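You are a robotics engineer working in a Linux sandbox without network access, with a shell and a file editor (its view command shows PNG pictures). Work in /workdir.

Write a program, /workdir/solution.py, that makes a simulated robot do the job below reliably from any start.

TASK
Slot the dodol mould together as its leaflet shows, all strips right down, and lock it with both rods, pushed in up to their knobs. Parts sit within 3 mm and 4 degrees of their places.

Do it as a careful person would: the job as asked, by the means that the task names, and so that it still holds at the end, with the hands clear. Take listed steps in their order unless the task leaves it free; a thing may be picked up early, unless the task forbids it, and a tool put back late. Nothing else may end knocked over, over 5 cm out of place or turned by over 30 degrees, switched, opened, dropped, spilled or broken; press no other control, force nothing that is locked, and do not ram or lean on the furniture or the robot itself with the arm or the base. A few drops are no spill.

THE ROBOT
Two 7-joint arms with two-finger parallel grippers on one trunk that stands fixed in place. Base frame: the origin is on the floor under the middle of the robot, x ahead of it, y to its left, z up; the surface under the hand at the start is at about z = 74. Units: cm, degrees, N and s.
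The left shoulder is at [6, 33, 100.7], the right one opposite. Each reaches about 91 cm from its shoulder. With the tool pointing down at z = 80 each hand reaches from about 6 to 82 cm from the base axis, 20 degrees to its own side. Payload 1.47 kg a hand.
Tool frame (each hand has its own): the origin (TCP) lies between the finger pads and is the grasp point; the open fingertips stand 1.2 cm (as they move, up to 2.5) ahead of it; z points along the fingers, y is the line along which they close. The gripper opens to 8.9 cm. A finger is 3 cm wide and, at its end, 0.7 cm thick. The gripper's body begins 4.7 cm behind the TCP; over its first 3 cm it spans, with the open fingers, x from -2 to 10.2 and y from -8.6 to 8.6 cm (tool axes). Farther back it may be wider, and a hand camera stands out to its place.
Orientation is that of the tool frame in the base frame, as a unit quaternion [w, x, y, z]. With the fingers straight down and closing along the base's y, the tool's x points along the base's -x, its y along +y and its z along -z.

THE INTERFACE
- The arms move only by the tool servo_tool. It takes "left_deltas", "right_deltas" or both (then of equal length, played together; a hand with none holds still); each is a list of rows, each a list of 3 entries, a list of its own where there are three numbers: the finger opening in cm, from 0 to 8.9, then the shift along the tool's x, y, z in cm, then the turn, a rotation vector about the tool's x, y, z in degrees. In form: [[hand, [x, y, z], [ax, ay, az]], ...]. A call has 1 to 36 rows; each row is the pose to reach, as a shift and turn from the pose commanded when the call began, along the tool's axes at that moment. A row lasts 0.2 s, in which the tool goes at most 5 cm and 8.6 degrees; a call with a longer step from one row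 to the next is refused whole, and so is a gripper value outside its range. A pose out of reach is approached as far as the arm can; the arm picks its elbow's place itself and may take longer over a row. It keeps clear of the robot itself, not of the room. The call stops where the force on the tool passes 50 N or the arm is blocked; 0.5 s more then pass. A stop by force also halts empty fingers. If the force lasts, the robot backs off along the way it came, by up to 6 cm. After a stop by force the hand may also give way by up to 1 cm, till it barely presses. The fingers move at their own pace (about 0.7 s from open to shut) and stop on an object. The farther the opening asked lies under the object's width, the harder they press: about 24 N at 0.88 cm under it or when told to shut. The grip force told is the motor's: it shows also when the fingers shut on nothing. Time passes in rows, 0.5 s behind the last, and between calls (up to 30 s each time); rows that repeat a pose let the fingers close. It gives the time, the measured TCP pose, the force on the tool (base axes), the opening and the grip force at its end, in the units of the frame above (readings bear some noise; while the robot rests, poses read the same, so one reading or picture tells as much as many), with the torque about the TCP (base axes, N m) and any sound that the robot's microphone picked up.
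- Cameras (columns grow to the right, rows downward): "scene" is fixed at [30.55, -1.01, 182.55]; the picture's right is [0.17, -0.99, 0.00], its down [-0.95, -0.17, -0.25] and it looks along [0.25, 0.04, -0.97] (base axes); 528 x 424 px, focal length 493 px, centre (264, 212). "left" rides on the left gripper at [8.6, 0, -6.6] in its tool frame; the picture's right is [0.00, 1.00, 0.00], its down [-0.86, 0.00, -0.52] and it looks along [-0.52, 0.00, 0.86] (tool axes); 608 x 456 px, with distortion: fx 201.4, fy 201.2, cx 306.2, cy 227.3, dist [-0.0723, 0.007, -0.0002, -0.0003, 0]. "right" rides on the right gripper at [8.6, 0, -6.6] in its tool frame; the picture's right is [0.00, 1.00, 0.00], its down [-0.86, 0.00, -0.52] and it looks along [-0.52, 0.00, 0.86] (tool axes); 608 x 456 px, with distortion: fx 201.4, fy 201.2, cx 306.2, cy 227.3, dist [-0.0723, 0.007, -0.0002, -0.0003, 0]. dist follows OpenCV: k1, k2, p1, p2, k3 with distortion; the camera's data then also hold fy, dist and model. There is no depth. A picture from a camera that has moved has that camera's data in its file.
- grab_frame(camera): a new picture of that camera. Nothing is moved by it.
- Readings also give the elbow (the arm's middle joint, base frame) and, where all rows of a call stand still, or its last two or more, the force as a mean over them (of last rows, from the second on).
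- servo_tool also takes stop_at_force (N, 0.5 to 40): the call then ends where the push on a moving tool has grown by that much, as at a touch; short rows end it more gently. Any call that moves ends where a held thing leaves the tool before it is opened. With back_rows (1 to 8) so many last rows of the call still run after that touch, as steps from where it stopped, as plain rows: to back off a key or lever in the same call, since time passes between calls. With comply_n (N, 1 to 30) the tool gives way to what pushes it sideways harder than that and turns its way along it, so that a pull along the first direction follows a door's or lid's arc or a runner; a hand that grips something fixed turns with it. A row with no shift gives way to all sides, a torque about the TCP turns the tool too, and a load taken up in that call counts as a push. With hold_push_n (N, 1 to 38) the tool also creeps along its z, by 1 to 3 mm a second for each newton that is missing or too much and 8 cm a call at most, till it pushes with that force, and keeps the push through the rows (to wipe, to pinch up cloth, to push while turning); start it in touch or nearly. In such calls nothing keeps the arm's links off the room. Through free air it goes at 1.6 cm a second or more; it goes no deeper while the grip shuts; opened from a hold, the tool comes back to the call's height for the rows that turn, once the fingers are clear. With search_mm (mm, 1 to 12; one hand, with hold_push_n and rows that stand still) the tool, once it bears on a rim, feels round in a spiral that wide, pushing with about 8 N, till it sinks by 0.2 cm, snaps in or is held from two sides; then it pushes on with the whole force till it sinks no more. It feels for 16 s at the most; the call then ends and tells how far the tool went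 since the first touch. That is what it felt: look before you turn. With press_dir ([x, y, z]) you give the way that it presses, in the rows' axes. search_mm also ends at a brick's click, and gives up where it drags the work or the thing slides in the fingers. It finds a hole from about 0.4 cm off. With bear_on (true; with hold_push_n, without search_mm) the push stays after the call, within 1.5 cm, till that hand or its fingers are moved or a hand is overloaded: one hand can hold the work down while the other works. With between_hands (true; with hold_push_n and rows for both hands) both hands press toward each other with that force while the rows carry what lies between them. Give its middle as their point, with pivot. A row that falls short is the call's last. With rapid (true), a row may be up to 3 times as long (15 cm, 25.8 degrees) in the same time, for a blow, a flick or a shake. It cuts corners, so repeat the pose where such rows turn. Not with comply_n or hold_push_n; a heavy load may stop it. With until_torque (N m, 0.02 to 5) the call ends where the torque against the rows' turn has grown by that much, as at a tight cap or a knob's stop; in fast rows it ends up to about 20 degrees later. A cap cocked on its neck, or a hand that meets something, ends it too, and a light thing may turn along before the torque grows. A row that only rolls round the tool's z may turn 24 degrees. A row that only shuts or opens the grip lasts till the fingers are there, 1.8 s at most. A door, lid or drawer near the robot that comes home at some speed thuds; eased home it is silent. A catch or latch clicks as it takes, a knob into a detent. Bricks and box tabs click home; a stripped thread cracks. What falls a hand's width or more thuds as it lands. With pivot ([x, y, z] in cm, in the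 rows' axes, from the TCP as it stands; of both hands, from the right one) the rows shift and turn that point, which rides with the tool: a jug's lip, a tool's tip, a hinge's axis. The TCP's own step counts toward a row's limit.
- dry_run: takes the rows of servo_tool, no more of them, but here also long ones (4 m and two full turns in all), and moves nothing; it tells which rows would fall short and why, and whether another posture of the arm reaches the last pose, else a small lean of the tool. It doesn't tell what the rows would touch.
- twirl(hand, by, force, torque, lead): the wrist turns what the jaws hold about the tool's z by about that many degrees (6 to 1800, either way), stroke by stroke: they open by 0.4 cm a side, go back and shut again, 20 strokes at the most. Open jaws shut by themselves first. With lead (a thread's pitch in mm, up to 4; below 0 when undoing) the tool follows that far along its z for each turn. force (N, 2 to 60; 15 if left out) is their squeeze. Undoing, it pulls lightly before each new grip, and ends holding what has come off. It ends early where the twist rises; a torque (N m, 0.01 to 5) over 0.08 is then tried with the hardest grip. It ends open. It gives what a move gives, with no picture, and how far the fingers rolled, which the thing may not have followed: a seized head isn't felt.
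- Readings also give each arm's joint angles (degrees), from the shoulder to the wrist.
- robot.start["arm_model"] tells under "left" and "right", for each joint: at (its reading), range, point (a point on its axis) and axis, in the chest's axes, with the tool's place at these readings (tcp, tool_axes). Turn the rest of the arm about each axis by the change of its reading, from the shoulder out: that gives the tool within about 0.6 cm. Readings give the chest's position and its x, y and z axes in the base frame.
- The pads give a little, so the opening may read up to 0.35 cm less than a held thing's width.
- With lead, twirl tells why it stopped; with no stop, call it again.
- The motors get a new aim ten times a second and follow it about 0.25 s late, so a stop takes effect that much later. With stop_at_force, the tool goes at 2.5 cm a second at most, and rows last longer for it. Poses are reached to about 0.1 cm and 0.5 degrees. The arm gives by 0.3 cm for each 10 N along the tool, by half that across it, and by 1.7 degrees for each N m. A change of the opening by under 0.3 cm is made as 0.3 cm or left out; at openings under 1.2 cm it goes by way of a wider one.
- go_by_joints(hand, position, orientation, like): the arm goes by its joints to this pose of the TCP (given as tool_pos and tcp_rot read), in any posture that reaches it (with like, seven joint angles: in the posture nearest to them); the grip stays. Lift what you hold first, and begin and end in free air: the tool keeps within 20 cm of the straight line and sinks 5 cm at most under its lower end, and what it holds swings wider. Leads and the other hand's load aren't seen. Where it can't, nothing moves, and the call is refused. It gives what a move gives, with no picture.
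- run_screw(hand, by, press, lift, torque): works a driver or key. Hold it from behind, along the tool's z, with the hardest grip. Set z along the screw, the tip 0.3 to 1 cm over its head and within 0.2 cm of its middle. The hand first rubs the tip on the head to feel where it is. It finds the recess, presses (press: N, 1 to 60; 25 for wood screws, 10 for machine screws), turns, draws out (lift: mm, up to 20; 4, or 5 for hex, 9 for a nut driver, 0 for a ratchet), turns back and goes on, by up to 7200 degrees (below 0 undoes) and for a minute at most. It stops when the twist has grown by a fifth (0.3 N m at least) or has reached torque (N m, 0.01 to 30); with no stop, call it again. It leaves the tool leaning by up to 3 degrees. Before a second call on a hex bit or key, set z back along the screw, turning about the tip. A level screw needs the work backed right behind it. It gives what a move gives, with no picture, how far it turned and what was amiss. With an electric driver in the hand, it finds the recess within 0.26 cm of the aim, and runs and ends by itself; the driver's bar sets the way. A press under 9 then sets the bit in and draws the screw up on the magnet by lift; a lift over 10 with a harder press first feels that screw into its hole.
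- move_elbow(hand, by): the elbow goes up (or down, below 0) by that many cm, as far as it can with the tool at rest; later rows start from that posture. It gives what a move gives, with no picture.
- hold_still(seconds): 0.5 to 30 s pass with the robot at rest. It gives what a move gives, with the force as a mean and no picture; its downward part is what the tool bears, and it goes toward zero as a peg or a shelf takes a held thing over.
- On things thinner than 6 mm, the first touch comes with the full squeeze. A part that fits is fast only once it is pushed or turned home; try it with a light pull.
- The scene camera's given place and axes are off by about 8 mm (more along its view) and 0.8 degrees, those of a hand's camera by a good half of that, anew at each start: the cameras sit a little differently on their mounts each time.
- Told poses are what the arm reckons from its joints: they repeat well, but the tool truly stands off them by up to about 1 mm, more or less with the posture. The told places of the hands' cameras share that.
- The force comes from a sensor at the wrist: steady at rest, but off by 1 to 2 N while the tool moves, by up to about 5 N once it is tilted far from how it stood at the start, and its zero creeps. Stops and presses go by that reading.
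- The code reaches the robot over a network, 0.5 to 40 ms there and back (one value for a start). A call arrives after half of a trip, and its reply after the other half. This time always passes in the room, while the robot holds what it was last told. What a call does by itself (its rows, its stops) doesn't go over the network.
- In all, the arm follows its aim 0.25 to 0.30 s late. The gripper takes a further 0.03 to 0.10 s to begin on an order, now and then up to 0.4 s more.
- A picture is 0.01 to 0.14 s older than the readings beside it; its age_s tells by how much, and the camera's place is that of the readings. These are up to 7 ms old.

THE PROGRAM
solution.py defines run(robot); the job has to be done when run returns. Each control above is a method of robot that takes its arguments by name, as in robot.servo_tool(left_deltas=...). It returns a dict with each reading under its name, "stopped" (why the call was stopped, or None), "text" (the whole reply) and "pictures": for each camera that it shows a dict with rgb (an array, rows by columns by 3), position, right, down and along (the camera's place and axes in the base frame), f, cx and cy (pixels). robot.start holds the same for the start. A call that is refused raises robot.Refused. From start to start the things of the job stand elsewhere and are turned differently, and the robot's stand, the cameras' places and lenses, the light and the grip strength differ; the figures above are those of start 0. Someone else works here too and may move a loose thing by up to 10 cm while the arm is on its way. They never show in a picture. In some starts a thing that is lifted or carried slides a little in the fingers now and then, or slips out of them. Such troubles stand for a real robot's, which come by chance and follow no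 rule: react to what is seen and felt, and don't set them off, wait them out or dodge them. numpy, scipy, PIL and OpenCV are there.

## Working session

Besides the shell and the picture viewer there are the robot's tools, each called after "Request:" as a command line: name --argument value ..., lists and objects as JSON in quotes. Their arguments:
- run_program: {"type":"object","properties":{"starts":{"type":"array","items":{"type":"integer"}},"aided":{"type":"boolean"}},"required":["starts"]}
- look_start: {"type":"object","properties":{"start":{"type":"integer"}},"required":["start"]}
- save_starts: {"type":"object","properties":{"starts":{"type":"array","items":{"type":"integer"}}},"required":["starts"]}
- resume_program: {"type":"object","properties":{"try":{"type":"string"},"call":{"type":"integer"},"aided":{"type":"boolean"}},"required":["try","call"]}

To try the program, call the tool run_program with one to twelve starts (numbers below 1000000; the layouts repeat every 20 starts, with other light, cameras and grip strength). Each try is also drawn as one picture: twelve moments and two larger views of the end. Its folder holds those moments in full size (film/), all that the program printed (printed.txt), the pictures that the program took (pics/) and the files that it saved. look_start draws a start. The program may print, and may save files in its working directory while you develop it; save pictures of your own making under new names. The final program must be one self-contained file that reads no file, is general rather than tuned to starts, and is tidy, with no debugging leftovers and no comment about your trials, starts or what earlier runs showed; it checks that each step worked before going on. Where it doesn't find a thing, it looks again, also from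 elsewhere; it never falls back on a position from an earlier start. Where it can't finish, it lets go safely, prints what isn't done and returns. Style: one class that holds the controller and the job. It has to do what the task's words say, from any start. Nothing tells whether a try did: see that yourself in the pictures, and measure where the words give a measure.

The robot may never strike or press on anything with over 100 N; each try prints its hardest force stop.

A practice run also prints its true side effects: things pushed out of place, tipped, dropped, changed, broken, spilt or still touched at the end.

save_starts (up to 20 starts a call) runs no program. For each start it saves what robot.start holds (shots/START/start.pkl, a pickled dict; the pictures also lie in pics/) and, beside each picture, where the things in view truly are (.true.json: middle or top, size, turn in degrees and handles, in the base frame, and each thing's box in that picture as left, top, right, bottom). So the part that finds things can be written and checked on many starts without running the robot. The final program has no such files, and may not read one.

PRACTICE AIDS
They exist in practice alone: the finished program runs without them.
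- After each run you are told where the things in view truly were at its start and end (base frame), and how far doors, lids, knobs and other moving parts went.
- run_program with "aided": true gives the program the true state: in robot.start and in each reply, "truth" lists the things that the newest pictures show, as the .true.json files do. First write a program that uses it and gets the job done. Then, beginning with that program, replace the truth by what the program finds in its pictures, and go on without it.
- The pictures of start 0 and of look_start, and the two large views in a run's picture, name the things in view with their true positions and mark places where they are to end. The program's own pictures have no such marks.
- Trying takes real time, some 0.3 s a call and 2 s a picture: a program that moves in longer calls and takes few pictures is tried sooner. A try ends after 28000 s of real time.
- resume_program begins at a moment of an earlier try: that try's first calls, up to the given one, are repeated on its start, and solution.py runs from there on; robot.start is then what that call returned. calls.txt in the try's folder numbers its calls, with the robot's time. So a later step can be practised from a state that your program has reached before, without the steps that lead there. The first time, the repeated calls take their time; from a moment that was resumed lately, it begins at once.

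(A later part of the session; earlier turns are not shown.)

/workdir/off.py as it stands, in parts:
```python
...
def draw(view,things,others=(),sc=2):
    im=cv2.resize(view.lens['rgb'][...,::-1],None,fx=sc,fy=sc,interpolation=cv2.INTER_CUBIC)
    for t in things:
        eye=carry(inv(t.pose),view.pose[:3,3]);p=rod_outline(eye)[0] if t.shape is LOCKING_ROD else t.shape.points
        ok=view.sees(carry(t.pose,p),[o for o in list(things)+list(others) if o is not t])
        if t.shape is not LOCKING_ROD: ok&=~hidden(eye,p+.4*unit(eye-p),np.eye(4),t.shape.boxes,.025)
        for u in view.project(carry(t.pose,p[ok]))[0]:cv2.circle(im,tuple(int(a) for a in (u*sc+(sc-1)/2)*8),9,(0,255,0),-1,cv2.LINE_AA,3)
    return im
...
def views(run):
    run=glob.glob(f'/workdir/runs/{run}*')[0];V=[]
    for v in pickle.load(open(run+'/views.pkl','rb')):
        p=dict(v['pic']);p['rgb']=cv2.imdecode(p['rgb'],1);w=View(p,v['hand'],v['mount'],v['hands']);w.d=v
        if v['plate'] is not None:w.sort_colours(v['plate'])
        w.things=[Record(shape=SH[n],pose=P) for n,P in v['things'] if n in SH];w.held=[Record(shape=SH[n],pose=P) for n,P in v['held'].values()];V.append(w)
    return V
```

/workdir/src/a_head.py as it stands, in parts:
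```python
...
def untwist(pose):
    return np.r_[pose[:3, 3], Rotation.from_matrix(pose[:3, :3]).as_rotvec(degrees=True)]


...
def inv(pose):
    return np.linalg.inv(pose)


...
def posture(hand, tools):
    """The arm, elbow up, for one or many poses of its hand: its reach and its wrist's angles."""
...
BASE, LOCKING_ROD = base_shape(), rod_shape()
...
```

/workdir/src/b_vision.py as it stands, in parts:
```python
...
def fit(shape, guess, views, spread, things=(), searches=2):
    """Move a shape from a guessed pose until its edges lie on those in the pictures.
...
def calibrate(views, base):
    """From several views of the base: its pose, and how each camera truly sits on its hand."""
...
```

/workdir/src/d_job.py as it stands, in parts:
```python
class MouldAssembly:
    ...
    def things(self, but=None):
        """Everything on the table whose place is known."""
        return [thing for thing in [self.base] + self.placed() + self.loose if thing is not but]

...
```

```bash
cd /workdir; grep -v ' pic \|astray' runs/017_start20/log.txt | cut -c1-170 | sed -n '1,62p'
```

```text
 48.3 calibration 7 [1.76 4.55 1.44 4.43 1.01 1.58 3.58]
 48.3 calibrated [ 55.43   7.82  74.05   0.07   0.06 174.5 ] [array([-0.  , -0.33, -0.14,  0.29,  0.42, -0.52]), array([-0.13, -0.  ,  0.29,  0.04,  0.14,  0.21])]
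 85.2    misfit 607 0.17 0.14 [-0.01  0.2   0.25 -0.01  0.21  0.3 ]
 85.2    misfit 527 0.21 0.12 [-0.34 -0.02 -0.   -0.34 -0.13  0.1 ]
 85.2    misfit 436 0.17 0.00 [ 0.36 -0.1  -0.57  0.34 -0.14  0.36]
 85.2    misfit 471 0.17 0.00 [-0.03  0.07 -0.06 -0.03  0.18  0.03]
 85.2    misfit 331 0.28 0.43 [-0.05  0.64 -0.02 -0.05  0.65 -0.02]
 85.2    misfit 309 0.25 0.29 [-0.15 -0.25  0.38 -0.15 -0.3   0.28]
 85.2    misfit 467 0.16 0.00 [-0.13  0.09  0.87 -0.13  0.07  0.91]
 85.2    misfit 504 0.12 0.00 [ 0.26  0.06  0.14  0.26 -0.07  0.11]
 85.2    misfit 373 0.14 0.00 [ 0.19 -0.1   0.06  0.19 -0.09 -0.11]
 85.2    misfit 326 0.26 0.06 [ 0.24 -0.2  -0.31  0.24 -0.06 -0.15]
 85.2    misfit 336 0.27 0.02 [-0.29 -0.15  0.07 -0.29 -0.05  0.04]
 85.2   survey base [55.39  7.85 74.  ] yaw -5.5 tilt 0 share 0.00 
 85.2   survey long wall [53.76 39.35 77.11] yaw -1.4 tilt 0 share 0.58 BAD [-0.04 -0.05  0.21] tilt 0
 85.2   survey short wall [ 54.16 -17.52  76.99] yaw 6.6 tilt 1 share 0.55 BAD [0.06 0.18 0.09] tilt 0
 85.2   survey short wall [ 55.23 -26.66  76.94] yaw 6.6 tilt 0 share 0.56 
 85.2   survey long wall [54.84 52.88 74.74] yaw 1.3 tilt 91 share 0.51 BAD [-0.06 -0.12  0.24] tilt 90
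 85.2   survey long divider [53.67 35.38 77.12] yaw 178.6 tilt 1 share 0.59 BAD [-0.03 -0.02  0.22] tilt 0
 85.2   survey long divider [53.92 48.34 77.12] yaw 178.6 tilt 1 share 0.61 BAD [-0.18 -0.06  0.22] tilt 0
 85.2   survey short divider [ 55.77 -31.22  76.97] yaw 6.6 tilt 0 share 0.67 BAD [0.07 0.18 0.07] tilt 0
 85.2   survey short divider [ 54.72 -22.08  76.99] yaw 6.6 tilt 0 share 0.61 
 85.2   survey short divider [ 53.64 -13.    77.02] yaw 6.7 tilt 1 share 0.60 
 85.2   survey rod [53.2  27.39 76.2 ] yaw -1.5 tilt 0 share 0.54 BAD [-0.3  -0.01  0.6 ] tilt 0
 85.2   survey rod [53.92 31.05 76.22] yaw -1.5 tilt 0 share 0.50 BAD [ 0.32 -0.05  0.62] tilt 0
 85.2 PICK long wall [53.76 39.35 77.11] left [  0.    0.    2.3 180.    0.    0. ]
114.9    relocate long wall 92 0.73 0.94 [ 0.11  0.   -0.14 -0.14 -0.08 -0.13]
120.2    relocate long wall 164 0.69 0.95 [-0.02 -0.02  0.01 -0.03  0.03 -0.  ]
120.2    grip miss [-0.05  0.01 -0.06 -0.08  0.08  0.26] False
122.7    shut 1.0 [-0.4, -0.4, 0.7] [0.04, 0.05, 0.0]
123.8    lifted 1.0 [0.0, 0.0, -0.5] [0.0, -0.01, -0.01]
138.0    base 612 0.57 [ 0.02  0.1   0.05 -0.03 -0.    0.02]
138.0     view right 354 0.74 [ 0.01 -0.    0.05 -0.09 -0.01  0.01]
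138.0     view left 267 0.78 [-0.01 -0.43  0.05 -0.06 -0.02  0.04]
138.0    sight 1 193 0.73 0.96 [-0.32  0.11 -0.05  0.67  0.    0.19]
141.3    base 483 0.56 [-0.01 -0.    0.07 -0.06 -0.01 -0.06]
141.3     view right 299 0.74 [ 0.03  0.    0.06 -0.04 -0.07  0.08]
141.3     view left 193 0.75 [-0.04 -0.41  0.07 -0.02 -0.05  0.05]
141.3    sight 1 162 0.74 0.98 [ 0.01 -0.01 -0.03 -0.22  0.11  0.03]
141.3    line up [-0.04  0.04 -0.06 -0.04  0.34  0.37]
146.8    lowered 0.01 [-0.9, 0.4, 2.5] [-0.01, -0.03, -0.01]
150.4    base 618 0.55 [ 0.01 -0.01  0.06 -0.   -0.02  0.06]
150.4     view right 318 0.74 [ 0.01  0.01  0.05 -0.03 -0.04  0.02]
150.4     view left 310 0.76 [-0.01 -0.41  0.06 -0.03  0.01  0.01]
150.4    misfit 242 0.70 0.98 [-0.03 -0.04  0.   -0.03 -0.01 -0.02]
150.4 PICK long wall [54.84 52.88 74.74] left [  2.32  -2.12   0.   -90.    -0.    -0.  ]
157.5    relocate long wall 99 0.81 0.95 [ 0.13  0.22  0.03  0.86  0.09 -0.05]
162.7    relocate long wall 177 0.80 0.95 [-0.   -0.03 -0.01  0.25 -0.03 -0.07]
162.7    grip miss [-0.12  0.05  0.29  0.67  0.14 -0.05] False
165.2    shut 0.0 [-0.4, 1.4, 12.1] [-0.01, 0.13, -0.07]
166.9 SETBACK the fingers did not close on the long wall
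171.4 UNWIND right [90.3, 13.0, -35.0, 127.5, -65.6, 32.6, 112.2]
179.8    unwound [-4.8, 5.5, -11.9, 108.3, 1.2, 66.4, -17.3]
214.8    misfit 405 0.18 0.14 [ 0.17 -0.3  -0.76  0.14  0.19  0.15]
214.8    misfit 419 0.19 0.00 [ 0.15  0.1  -0.02  0.15 -0.14  0.33]
214.8    misfit 338 0.20 0.00 [ 0.03 -0.11 -0.02  0.03 -0.14 -0.27]
214.8    misfit 267 0.28 0.46 [-0.28  0.41 -0.06 -0.28  0.34 -0.01]
214.8    misfit 243 0.24 0.26 [ 0.19 -0.06  0.18  0.19 -0.06  0.14]
214.8    misfit 349 0.20 0.00 [-0.07  0.11  0.36 -0.07  0.06  0.46]
214.8    misfit 350 0.15 0.00 [ 0.09 -0.09 -0.    0.09 -0.05  0.08]
214.8    misfit 325 0.14 0.00 [-0.04 -0.08  0.27 -0.04  0.04  0.05]
214.8    misfit 215 0.35 0.00 [ 0.25 -0.09 -0.61  0.25  0.08 -0.42]
```

```bash
cd /workdir && grep -v ' view ' runs/017_start24/log.txt | cut -c1-170 | tac | sed -n '1,1000p' | tac | grep -n 'SETB' | head; grep -v ' view ' runs/017_start24/log.txt | grep -B32 -m2 SETB | cut -c1-170
```

```text
423:737.2 SETBACK the left hand was stopped: None
456:813.9 SETBACK the right hand was stopped: None
488:889.2 SETBACK the right hand was stopped: None
521:965.7 SETBACK the right hand was stopped: None
553:1041.8 SETBACK the right hand was stopped: None
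589:1121.8 SETBACK the right hand was stopped: None
621:1197.7 SETBACK the right hand was stopped: None
690.1   pic 132 left call 398
690.1   pic 133 right call 399
690.1    base 211 0.59 [-0.04  0.03 -0.04  0.04  0.01 -0.23]
690.1    misfit 100 0.81 0.97 [-0.01  0.01 -0.03 -0.01 -0.11  0.01]
694.3   pic 134 left call 401
703.1   pic 135 left call 404
706.6   pic 136 right call 406
710.2   pic 137 right call 408
710.2    base 849 0.53 [-0.07 -0.01 -0.   -0.03 -0.02  0.2 ]
710.2    misfit 209 0.56 0.80 [ 0.01 -0.04  0.46  0.01 -0.    0.41]
710.2    misfit 230 0.50 0.82 [0.04 0.18 0.69 0.04 0.11 0.68]
710.2    misfit 287 0.75 0.99 [ 0.02 -0.07 -0.03  0.02 -0.05 -0.01]
710.2    misfit 264 0.78 0.99 [ 0.01 -0.04 -0.01  0.01 -0.03 -0.01]
710.2    misfit 219 0.73 0.89 [ 0.01 -0.   -0.03  0.01  0.01  0.  ]
710.2    misfit 212 0.69 0.93 [ 0.04 -0.01 -0.02  0.04 -0.04 -0.01]
710.2    misfit 190 0.80 1.00 [ 0.01  0.01 -0.02  0.01  0.01  0.03]
710.2    misfit 187 0.79 1.00 [ 0.04  0.03 -0.02  0.04  0.01  0.03]
710.2    misfit 185 0.78 1.00 [ 0.05  0.04 -0.03  0.05  0.01  0.02]
710.2    misfit 272 0.71 0.95 [ 0.08 -0.08 -0.07  0.08 -0.02 -0.07]
710.2    misfit 278 0.81 0.95 [ 0.05 -0.   -0.1   0.05 -0.09 -0.06]
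713.8   pic 138 left call 410
718.5   pic 139 right call 412
718.5    base 322 0.55 [ 0.05  0.07 -0.07 -0.09 -0.03 -0.01]
718.5    misfit 81 0.49 0.85 [ 0.04 -0.12 -0.16  0.03  0.14  0.21]
720.4   pic 140 left call 414
722.1   pic 141 right call 416
722.1    base 258 0.60 [-0.02  0.   -0.03 -0.1  -0.03 -0.06]
722.1    misfit 87 0.51 0.74 [-0.04 -0.05 -0.17 -0.04 -0.11  0.14]
722.1 PRESS left [ 71.43   8.47  84.61 178.46  -0.    23.49]
726.2    astray right [ 0.16 -0.05  0.05  0.11 -0.34  0.11] None [-0.5, 0.4, 0.0] 8.88
736.3    astray left [ 0.53  0.   -1.14 -0.23  0.63 -0.03] None [-4.6, 3.1, 13.9] 0.0
737.2    astray left [-0.42  0.03  1.07  0.21 -0.64  0.14] None [-0.2, 0.7, 0.7] 0.0
737.2 SETBACK the left hand was stopped: None
748.9   pic 142 left call 427
751.9   pic 143 left call 429
756.2   pic 144 left call 431
760.4   pic 145 left call 433
763.9    astray right [-0.19 -0.03 -0.02 -0.08 -0.07 -0.24] None [-0.4, 0.6, 0.2] 8.88
763.9   pic 146 right call 435
767.3   pic 147 right call 437
772.0   pic 148 right call 439
776.2   pic 149 right call 441
776.2   survey base [65.19 -1.42 74.  ] yaw 0.6 tilt 0 share 0.00 
776.2   survey long wall [72.21 -1.35 77.5 ] yaw 90.6 tilt 0 share 0.00 
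776.2   survey long wall [58.17 -1.49 77.5 ] yaw 90.6 tilt 0 share 0.00 BAD [-0.03  0.01 -5.9 ] tilt 0
776.2   survey long divider [67.44 -1.4  77.5 ] yaw 90.6 tilt 0 share 0.00 BAD [ 0.04  0.   -2.3 ] tilt 0
776.2   survey long divider [62.93 -1.45 77.5 ] yaw 90.6 tilt 0 share 0.00 
776.2   survey short wall [65.09  7.85 77.5 ] yaw 0.6 tilt 0 share 0.00 
776.2   survey short wall [ 65.28 -10.69  77.5 ] yaw 0.6 tilt 0 share 0.00 
776.2   survey short divider [65.14  3.09 77.5 ] yaw 0.6 tilt 0 share 0.00 BAD [ 0.04 -0.01 -3.9 ] tilt 0
776.2   survey short divider [65.19 -1.42 77.5 ] yaw 0.6 tilt 0 share 0.00 
776.2   survey short divider [65.23 -5.93 77.5 ] yaw 0.6 tilt 0 share 0.00 BAD [ 0.03 -0.03 -6.  ] tilt 0
776.2   survey rod [72.22 -2.5  79.75] yaw 90.6 tilt 0 share 0.00 
776.2   survey rod [58.18 -2.64 79.75] yaw 90.6 tilt 0 share 0.00 
781.5   pic 150 left call 443
790.0   pic 151 right call 446
790.0    base 345 0.64 [-0.03  0.07  0.   -0.02 -0.04 -0.13]
790.0    misfit 88 0.67 0.76 [-0.05 -0.03  0.26 -0.05  0.03  0.24]
798.6   pic 152 left call 449
806.7   pic 153 right call 452
806.7    base 372 0.69 [ 0.02 -0.05  0.01 -0.02 -0.01 -0.04]
806.7    misfit 104 0.67 0.83 [ 0.   -0.04  0.27  0.    0.03  0.24]
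806.7 PRESS right [  71.63   -2.27   84.61 -168.77  -45.22  -22.22]
812.9    astray right [ 0.61  0.23 -1.25 -0.46  0.94 -0.01] None [-4.2, -2.7, 15.1] 0.0
813.9    astray right [-0.55 -0.1   1.23  0.33 -0.76  0.15] None [-0.1, 0.5, 0.2] 0.0
813.9 SETBACK the right hand was stopped: None
```

```bash
cd /workdir && grep -A12 '150.4 PICK' runs/017_start20/log.txt | cut -c1-170; grep 'survey long wall' runs/017_start20/log.txt; cat > t15.py <<'EOF'
from off import *
V=views(sys.argv[1]);ims=[]
for i in map(int,sys.argv[2:]):
    v=V[i];print(i,v.hand,'tool',v.hands[0][0][:3,3],v.hands[0][0][:3,2],'t',v.d['time'])
    ims.append(draw(v,v.held+v.things,sc=1))
while len(ims)%2: ims.append(ims[0]*0)
cv2.imwrite('tmp/a.png',np.vstack([np.hstack(ims[i:i+2]) for i in range(0,len(ims),2)]))
EOF
python3 t15.py 017_start20 23 24 27 28
```

```text
150.4 PICK long wall [54.84 52.88 74.74] left [  2.32  -2.12   0.   -90.    -0.    -0.  ]
157.5   pic 23 left call 67
157.5    relocate long wall 99 0.81 0.95 [ 0.13  0.22  0.03  0.86  0.09 -0.05]
162.7    astray left [ 0.12 -0.04 -0.33 -0.41 -0.06  0.02] None [-2.5, -1.1, 7.3] 5.04
162.7   pic 24 left call 70
162.7    relocate long wall 177 0.80 0.95 [-0.   -0.03 -0.01  0.25 -0.03 -0.07]
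162.7    grip miss [-0.12  0.05  0.29  0.67  0.14 -0.05] False
165.2    astray left [ 0.24 -0.28 -0.38  0.45  0.35  0.16] None [-0.4, 1.4, 12.1] 0.0
165.2    shut 0.0 [-0.4, 1.4, 12.1] [-0.01, 0.13, -0.07]
166.9 SETBACK the fingers did not close on the long wall
168.1    astray left [-0.21  0.32  0.81  0.   -0.11 -0.11] None [-0.3, -0.2, 0.3] 4.96
171.4 UNWIND right [90.3, 13.0, -35.0, 127.5, -65.6, 32.6, 112.2]
179.8    unwound [-4.8, 5.5, -11.9, 108.3, 1.2, 66.4, -17.3]
 85.2   survey long wall [53.76 39.35 77.11] yaw -1.4 tilt 0 share 0.58 BAD [-0.04 -0.05  0.21] tilt 0
 85.2   survey long wall [54.84 52.88 74.74] yaw 1.3 tilt 91 share 0.51 BAD [-0.06 -0.12  0.24] tilt 90
214.8   survey long wall [62.38  7.2  77.5 ] yaw 84.5 tilt 0 share 0.00 BAD [-0.02  0.1  -2.2 ] tilt 0
214.8   survey long wall [55.06 52.5  74.74] yaw -0.9 tilt 89 share 0.49 BAD [-0.04 -0.1   0.24] tilt 90
283.9   survey long wall [62.38  7.17 77.5 ] yaw 84.4 tilt 0 share 0.00 BAD [-0.02  0.07 -2.2 ] tilt 0
283.9   survey long wall [55.08 52.47 74.76] yaw -1.2 tilt 91 share 0.44 BAD [-0.02 -0.13  0.26] tilt 90
353.4   survey long wall [62.41  7.14 77.5 ] yaw 84.5 tilt 0 share 0.00 BAD [ 0.01  0.04 -2.2 ] tilt 0
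353.4   survey long wall [55.06 52.45 74.7 ] yaw -1.0 tilt 89 share 0.50 BAD [-0.04 -0.15  0.2 ] tilt 90
423.1   survey long wall [62.37  7.21 77.5 ] yaw 84.4 tilt 0 share 0.00 BAD [-0.03  0.11 -2.2 ] tilt 0
423.1   survey long wall [55.   52.47 74.81] yaw -1.3 tilt 93 share 0.46 BAD [-0.1  -0.13  0.31] tilt 90
496.3   survey long wall [62.43  7.06 77.5 ] yaw 84.4 tilt 0 share 0.00 BAD [ 0.03 -0.04 -2.2 ] tilt 0
496.3   survey long wall [55.1  52.44 74.67] yaw -1.0 tilt 88 share 0.51 BAD [-0.   -0.16  0.17] tilt 90
561.9   survey long wall [62.37  7.18 77.5 ] yaw 84.5 tilt 0 share 0.00 BAD [-0.03  0.08 -2.2 ] tilt 0
561.9   survey long wall [55.04 52.43 74.71] yaw -0.9 tilt 85 share 0.42 BAD [-0.06 -0.17  0.21] tilt 90
23 left tool [57.24 53.06 85.78] [ 0.   -0.02 -1.  ] t 157.5
24 left tool [57.41 52.99 76.97] [-0.   -0.01 -1.  ] t 162.7
27 left tool [47.86 46.93 91.42] [ 0.26  0.   -0.97] t 194.8
28 left tool [43.61 63.89 90.05] [ 0.36 -0.35 -0.87] t 198.8
```

View /workdir/tmp/a.png

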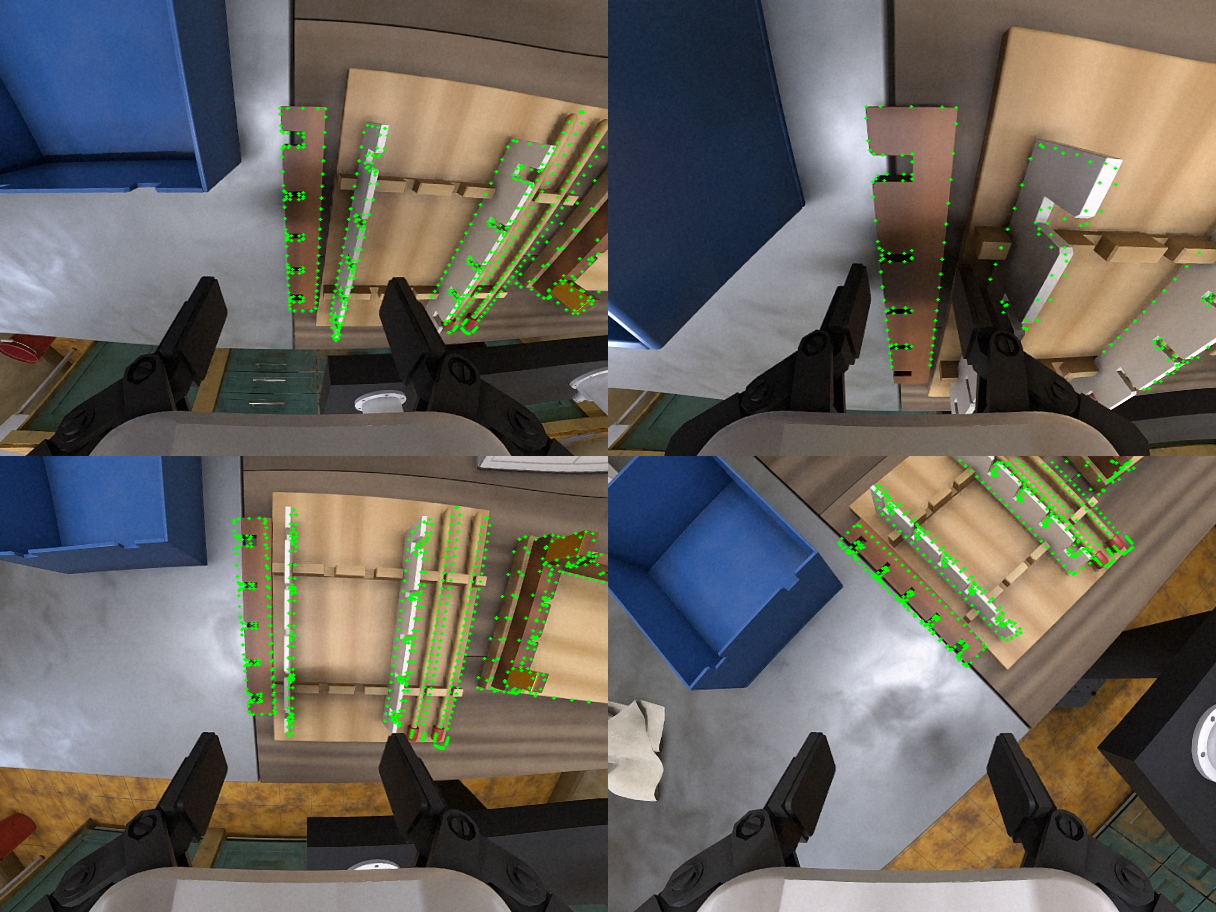

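```bash
cd /workdir && grep -v ' view \|misfit' runs/017_start31/log.txt | cut -c1-150 | grep -B8 -A3 -m3 SETB;  grep calib runs/017*/log.txt | cut -c1-220
```

```text
 15.0   pic 1 left call 6
 20.8   pic 2 left call 9
 24.0   pic 3 left call 11
 28.8    astray left [ 0.21  0.01  0.08 -0.23 -0.34  0.34] None [-0.1, -0.3, 0.0] 8.88
 37.6   pic 4 right call 16
 39.6    astray right [-0.14  0.12  0.   -0.12 -0.22  0.27] None [0.5, -0.9, -0.3] 8.88
 39.6   pic 5 right call 18
 48.1   pic 6 right call 21
 48.1 SETBACK the cameras did not see the base well enough
 57.0    astray right [ 0.17  0.01  0.1  -0.11 -0.46 -0.  ] None [0.1, 0.2, -0.1] 8.88
 60.7   pic 7 left call 28
 67.5   pic 8 left call 31
--
289.3   pic 40 right call 134
289.3   pic 41 left call 135
289.3    base 333 0.67 [-0.02 -0.02 -0.06  0.01  0.01 -0.06]
289.3    sight 1 106 0.75 0.63 [ 0.01 -0.09 -0.01 -0.08  0.   -0.04]
292.5   pic 42 right call 137
292.5   pic 43 left call 138
292.5    base 220 0.64 [ 0.   -0.01 -0.04 -0.04  0.03 -0.03]
292.5    sight 7 98 0.70 0.43 [ 0.03  0.03  0.02  0.13  0.1  -0.06]
292.5 SETBACK the long divider is not seen in the fingers
306.7   pic 44 right call 143
310.9   pic 45 right call 145
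327.5   pic 46 right call 150
327.5   pic 47 left call 151
327.5    base 323 0.69 [-0.13  0.   -0.06  0.01 -0.   -0.08]
327.5    sight 7 110 0.72 0.44 [0.02 0.01 0.01 0.1  0.07 0.06]
327.5 SETBACK the long divider is not seen in the fingers
341.5   pic 48 right call 156
346.3   pic 49 right call 158
363.6   pic 50 right call 163
runs/017_start20/log.txt: 48.3 calibration 7 [1.76 4.55 1.44 4.43 1.01 1.58 3.58]
runs/017_start20/log.txt: 48.3 calibrated [ 55.43   7.82  74.05   0.07   0.06 174.5 ] [array([-0.  , -0.33, -0.14,  0.29,  0.42, -0.52]), array([-0.13, -0.  ,  0.29,  0.04,  0.14,  0.21])]
runs/017_start24/log.txt: 41.3 calibration 7 [1.88 3.73 1.14 1.16 2.24 0.88 1.24]
runs/017_start24/log.txt: 41.3 calibrated [65.18 -1.4  74.    0.07  0.    0.53] [array([ 0.05,  0.09,  0.18, -0.14,  0.19,  0.15]), array([ 0.39,  0.05,  0.21, -0.27,  0.48,  0.31])]
runs/017_start28/log.txt: 38.6 calibration 7 [1.62 4.09 0.7  1.7  2.24 1.55 1.77]
runs/017_start28/log.txt: 38.6 calibrated [68.46 -1.96 73.91 -0.01  0.12  4.15] [array([-0.28,  0.52, -0.48, -0.04, -0.23,  0.27]), array([-0.29,  0.29,  0.19,  0.37, -0.43,  0.54])]
runs/017_start31/log.txt:101.6 calibration 7 [0.87 1.36 1.29 2.11 1.24 1.96 4.65]
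runs/017_start31/log.txt:101.6 calibrated [40.8   8.8  73.95 -0.01  0.04  0.61] [array([ 0.07,  0.44,  0.02, -0.2 , -0.14, -0.52]), array([ 0.31,  0.12,  0.57, -0.  ,  0.13, -0.53])]
```

```bash
cd /workdir && python3 t15.py 017_start31 42 43 46 47
```

```text
42 right tool [58.13 -5.36 89.97] [-0.    0.7  -0.71] t 292.5
43 left tool [43.14  8.26 81.99] [-0.    0.26 -0.97] t 292.5
46 right tool [58.29 -5.36 89.92] [-0.    0.7  -0.71] t 327.5
47 left tool [43.28  8.29 85.59] [ 0.    0.26 -0.97] t 327.5
```

View /workdir/tmp/a.png

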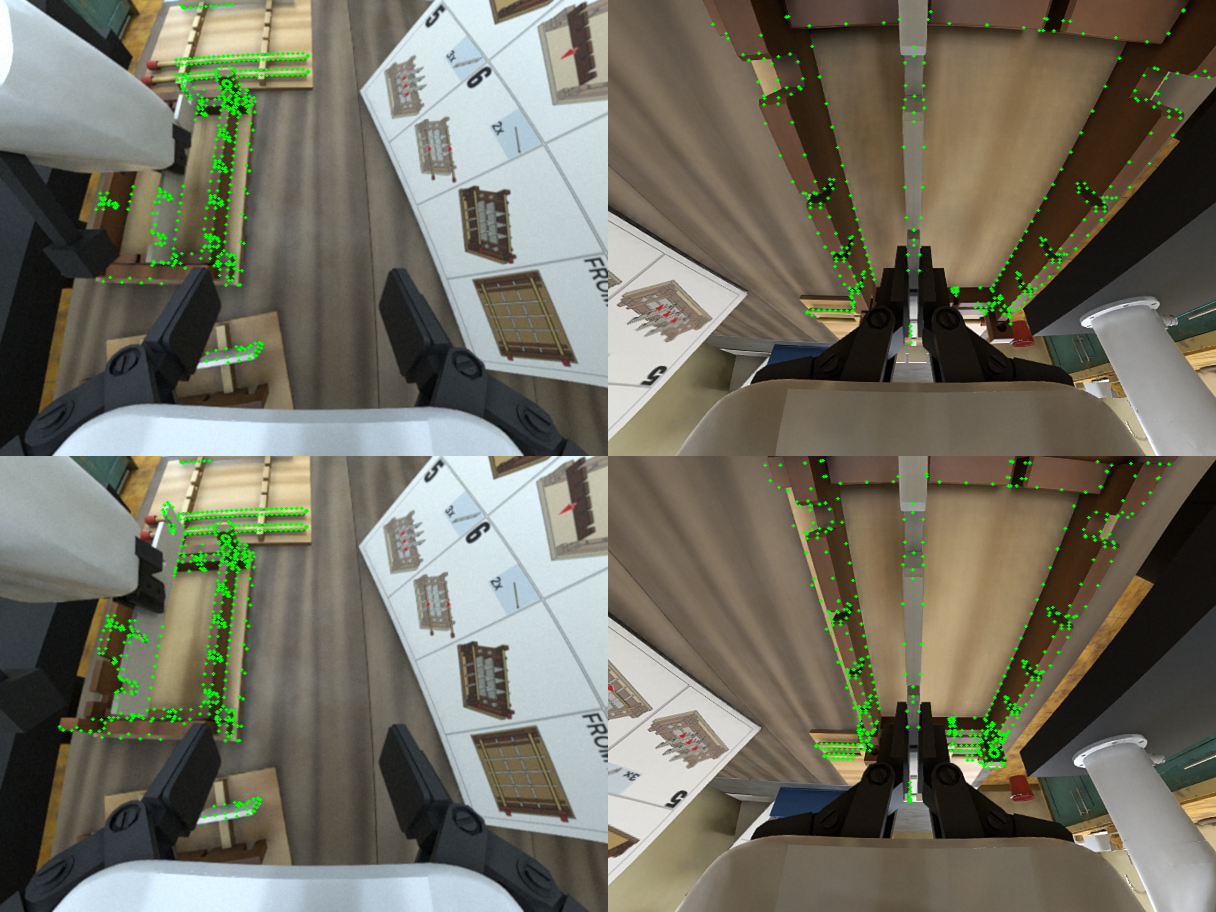

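```bash
cd /workdir && cat > t16.py <<'EOF'
from off import *
def log(*a): print(*a)
for run in sys.argv[1:]:
    V=views(run)
    first=[i for i,v in enumerate(V) if v.d['plate'] is not None][0]
    base=V[first].things[0].pose;W=V[first-7:first];print(run,untwist(base))
    mount={v.hand:v.d['mount'] for v in V[first:]};print(' used',[untwist(m) for m in mount.values()])
    for v in W:v.pose=v.told
    for it in range(2):
        pose,mount=calibrate(W,base);print(' again',untwist(pose),[untwist(m) for m in mount.values()])
        for v in W:v.pose=v.told@mount[v.hand]
        break
    for i,v in enumerate(V[:60]):
        v.pose=v.told@mount[v.hand]
        th=[t for t in v.things if t.shape is not BASE]+v.held
        f=fit(BASE,pose,[v],[.5,.5,.5,.5,.5,.5],th)
        if f.count>150 and f.share>.6:
            e=untwist(inv(v.pose)@pose@inv(f.pose)@v.pose);a=posture(v.hand,v.hands[0][0])
            print('  ',i,v.hand[0],f.count,'%.2f'%f.share,'cam',e,'base',untwist(inv(pose)@f.pose),'roll %.0f bend %.0f reach %.0f'%(a.roll,a.bend,a.reach))
EOF
python3 t16.py 017_start20 | cut -c1-200
```

```text
017_start20 [55.43  7.82 74.    0.    0.   -5.5 ]
 used [array([-0.  , -0.33, -0.14,  0.29,  0.42, -0.52]), array([-0.13, -0.  ,  0.29,  0.04,  0.14,  0.21])]
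 again [55.43  7.82 74.05 -0.02  0.05 -5.48] [array([-0.  , -0.34, -0.15,  0.27,  0.43, -0.54]), array([-0.13, -0.01,  0.29,  0.03,  0.16,  0.19])]
   0 l 337 0.75 cam [ 0.07  0.1  -0.1   0.12 -0.14 -0.04] base [-0.   -0.02 -0.09 -0.15  0.11 -0.02] roll 25 bend 45 reach 31
   1 l 396 0.71 cam [ 0.04  0.13  0.02 -0.06 -0.16 -0.06] base [ 0.02 -0.17  0.02 -0.11  0.13 -0.06] roll -95 bend 44 reach 37
   2 l 412 0.75 cam [-0.07  0.03 -0.01  0.09  0.07  0.03] base [-0.03 -0.03 -0.01  0.09  0.08  0.01] roll 22 bend 34 reach 35
   3 l 346 0.75 cam [ 0.1  -0.16  0.04 -0.07  0.04  0.04] base [-0.17 -0.03  0.04  0.08 -0.01  0.04] roll 112 bend 57 reach 48
   4 r 367 0.70 cam [-0.02  0.02 -0.02  0.01 -0.04  0.  ] base [ 0.02  0.03 -0.02  0.02 -0.03  0.01] roll 115 bend 63 reach 52
   5 r 330 0.73 cam [-0.07  0.01  0.02  0.07  0.05  0.01] base [ 0.04  0.03  0.02 -0.09 -0.02 -0.01] roll 110 bend 64 reach 55
   6 r 366 0.71 cam [ 0.15 -0.06  0.   -0.08 -0.02 -0.01] base [ 0.03  0.14  0.   -0.05 -0.06 -0.01] roll -102 bend 61 reach 56
   7 l 397 0.74 cam [-0.02  0.02 -0.02  0.09 -0.04 -0.01] base [-0.02 -0.04 -0.01 -0.05  0.09  0.  ] roll 29 bend 36 reach 38
   8 l 231 0.76 cam [ 0.01 -0.08  0.08 -0.    0.08  0.06] base [-0.06 -0.02  0.05  0.05  0.06  0.06] roll 98 bend 40 reach 30
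   9 l 157 0.74 cam [-0.13  0.14 -0.    0.06 -0.08 -0.09] base [ 0.08 -0.16  0.02 -0.1   0.05 -0.07] roll -17 bend 33 reach 35
   11 r 401 0.71 cam [ 0.05 -0.03 -0.05 -0.02  0.18  0.03] base [-0.04  0.13 -0.01  0.18 -0.   -0.02] roll -47 bend 42 reach 46
   12 r 313 0.70 cam [ 0.18 -0.12 -0.08  0.03  0.03  0.02] base [-0.05  0.23 -0.06  0.04  0.01  0.02] roll -101 bend 43 reach 34
   13 r 161 0.73 cam [ 0.17 -0.21 -0.13 -0.1   0.1  -0.09] base [-0.14  0.2  -0.03  0.08 -0.1  -0.12] roll -11 bend 33 reach 35
   17 r 354 0.74 cam [ 0.17 -0.02 -0.   -0.04 -0.11  0.01] base [-0.02  0.12 -0.01 -0.11 -0.05 -0.02] roll -120 bend 36 reach 42
   18 l 268 0.78 cam [-0.06  0.25  0.17 -0.02  0.05  0.06] base [-0.04 -0.32  0.   -0.02 -0.08  0.02] roll -71 bend 59 reach 55
   19 r 299 0.74 cam [ 0.15 -0.04 -0.   -0.12 -0.06  0.01] base [-0.01  0.12  0.   -0.05 -0.12 -0.01] roll -120 bend 36 reach 42
   20 l 193 0.75 cam [-0.11  0.24  0.18  0.02  0.11  0.03] base [-0.07 -0.29  0.02  0.02 -0.11 -0.03] roll -70 bend 55 reach 55
   21 r 319 0.73 cam [ 0.14 -0.03 -0.   -0.08 -0.04  0.  ] base [-0.01  0.12 -0.   -0.03 -0.08 -0.01] roll -120 bend 36 reach 42
   22 l 309 0.76 cam [-0.06  0.25  0.17 -0.    0.04  0.01] base [-0.03 -0.3   0.01 -0.   -0.04 -0.01] roll -71 bend 64 reach 56
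   25 l 309 0.78 cam [-0.01  0.08 -0.02  0.13 -0.05 -0.03] base [ 0.01 -0.04 -0.04 -0.07  0.12 -0.02] roll 25 bend 35 reach 33
   29 r 323 0.72 cam [ 0.1  -0.   -0.12 -0.02  0.19  0.04] base [-0.04  0.18 -0.07  0.2  -0.   -0.01] roll -48 bend 40 reach 41
   30 r 263 0.71 cam [ 0.2  -0.16 -0.05  0.03  0.01 -0.01] base [-0.07  0.25 -0.04  0.02  0.02 -0.01] roll -100 bend 42 reach 29
   31 r 158 0.71 cam [ 0.29 -0.19 -0.04 -0.08 -0.12 -0.11] base [-0.14  0.21 -0.08 -0.13 -0.09 -0.07] roll -4 bend 33 reach 31
   33 l 369 0.73 cam [-0.   -0.01 -0.05  0.06 -0.1  -0.01] base [-0.04 -0.05 -0.03 -0.1   0.05  0.02] roll 27 bend 37 reach 40
   34 l 170 0.78 cam [-0.   -0.1   0.02 -0.02  0.03  0.05] base [-0.05 -0.05  0.    0.04  0.01  0.04] roll 96 bend 39 reach 32
   35 l 172 0.73 cam [-0.16  0.08 -0.02 -0.07 -0.14 -0.01] base [ 0.14 -0.21  0.03 -0.13 -0.08  0.03] roll -17 bend 35 reach 38
   37 r 368 0.70 cam [ 0.1  -0.04 -0.   -0.07  0.06 -0.01] base [-0.02  0.12  0.01  0.06 -0.06 -0.02] roll -45 bend 44 reach 48
   38 r 249 0.71 cam [ 0.13 -0.15 -0.09  0.01  0.07  0.  ] base [-0.08  0.21 -0.06  0.07 -0.02  0.  ] roll -98 bend 42 reach 36
   39 r 163 0.72 cam [ 0.11 -0.24 -0.07 -0.1   0.09 -0.13] base [-0.13  0.13  0.02  0.06 -0.1  -0.15] roll -10 bend 34 reach 38
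   41 l 313 0.77 cam [-0.04  0.05 -0.04  0.09 -0.04 -0.01] base [ 0.   -0.06 -0.03 -0.05  0.08  0.  ] roll 23 bend 35 reach 37
   42 l 219 0.78 cam [-0.09  0.12  0.05 -0.04 -0.01  0.01] base [ 0.04 -0.16  0.07 -0.03 -0.02  0.01] roll -94 bend 38 reach 29
   45 r 319 0.72 cam [ 0.09 -0.01 -0.1   0.    0.21  0.03] base [-0.05  0.19 -0.05  0.21  0.02 -0.03] roll -44 bend 41 reach 44
   46 r 232 0.69 cam [ 0.16 -0.18 -0.07  0.05  0.05  0.01] base [-0.11  0.25 -0.04  0.06  0.02  0.01] roll -97 bend 39 reach 32
   47 r 157 0.70 cam [ 0.19 -0.26 -0.08 -0.11  0.04 -0.15] base [-0.13  0.18 -0.01  0.01 -0.11 -0.15] roll -3 bend 33 reach 34
   49 l 363 0.74 cam [ 0.02  0.02 -0.    0.08  0.01  0.  ] base [-0.02  0.02 -0.01  0.    0.08 -0.  ] roll 32 bend 36 reach 34
   50 l 223 0.76 cam [-0.02 -0.05  0.11  0.01  0.17  0.06] base [-0.06  0.01  0.05  0.09  0.14  0.06] roll 98 bend 43 reach 27
   53 r 370 0.70 cam [ 0.09  0.02 -0.05  0.03  0.14  0.03] base [-0.03  0.16 -0.04  0.14  0.04 -0.01] roll -51 bend 42 reach 43
   54 r 305 0.70 cam [ 0.16 -0.15 -0.06  0.02  0.   -0.02] base [-0.08  0.21 -0.05  0.01  0.01 -0.02] roll -103 bend 45 reach 32
   55 r 161 0.70 cam [ 0.22 -0.13 -0.12 -0.    0.05 -0.05] base [-0.14  0.23 -0.06  0.04  0.   -0.06] roll -12 bend 34 reach 31
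   57 l 321 0.76 cam [-0.07  0.07 -0.02  0.19 -0.04 -0.03] base [-0.02 -0.1  -0.01 -0.07  0.18 -0.02] roll 21 bend 36 reach 39
   58 l 252 0.77 cam [-0.04  0.2   0.03 -0.02 -0.11 -0.02] base [ 0.1  -0.2   0.06 -0.1   0.05 -0.02] roll -94 bend 37 reach 31
```

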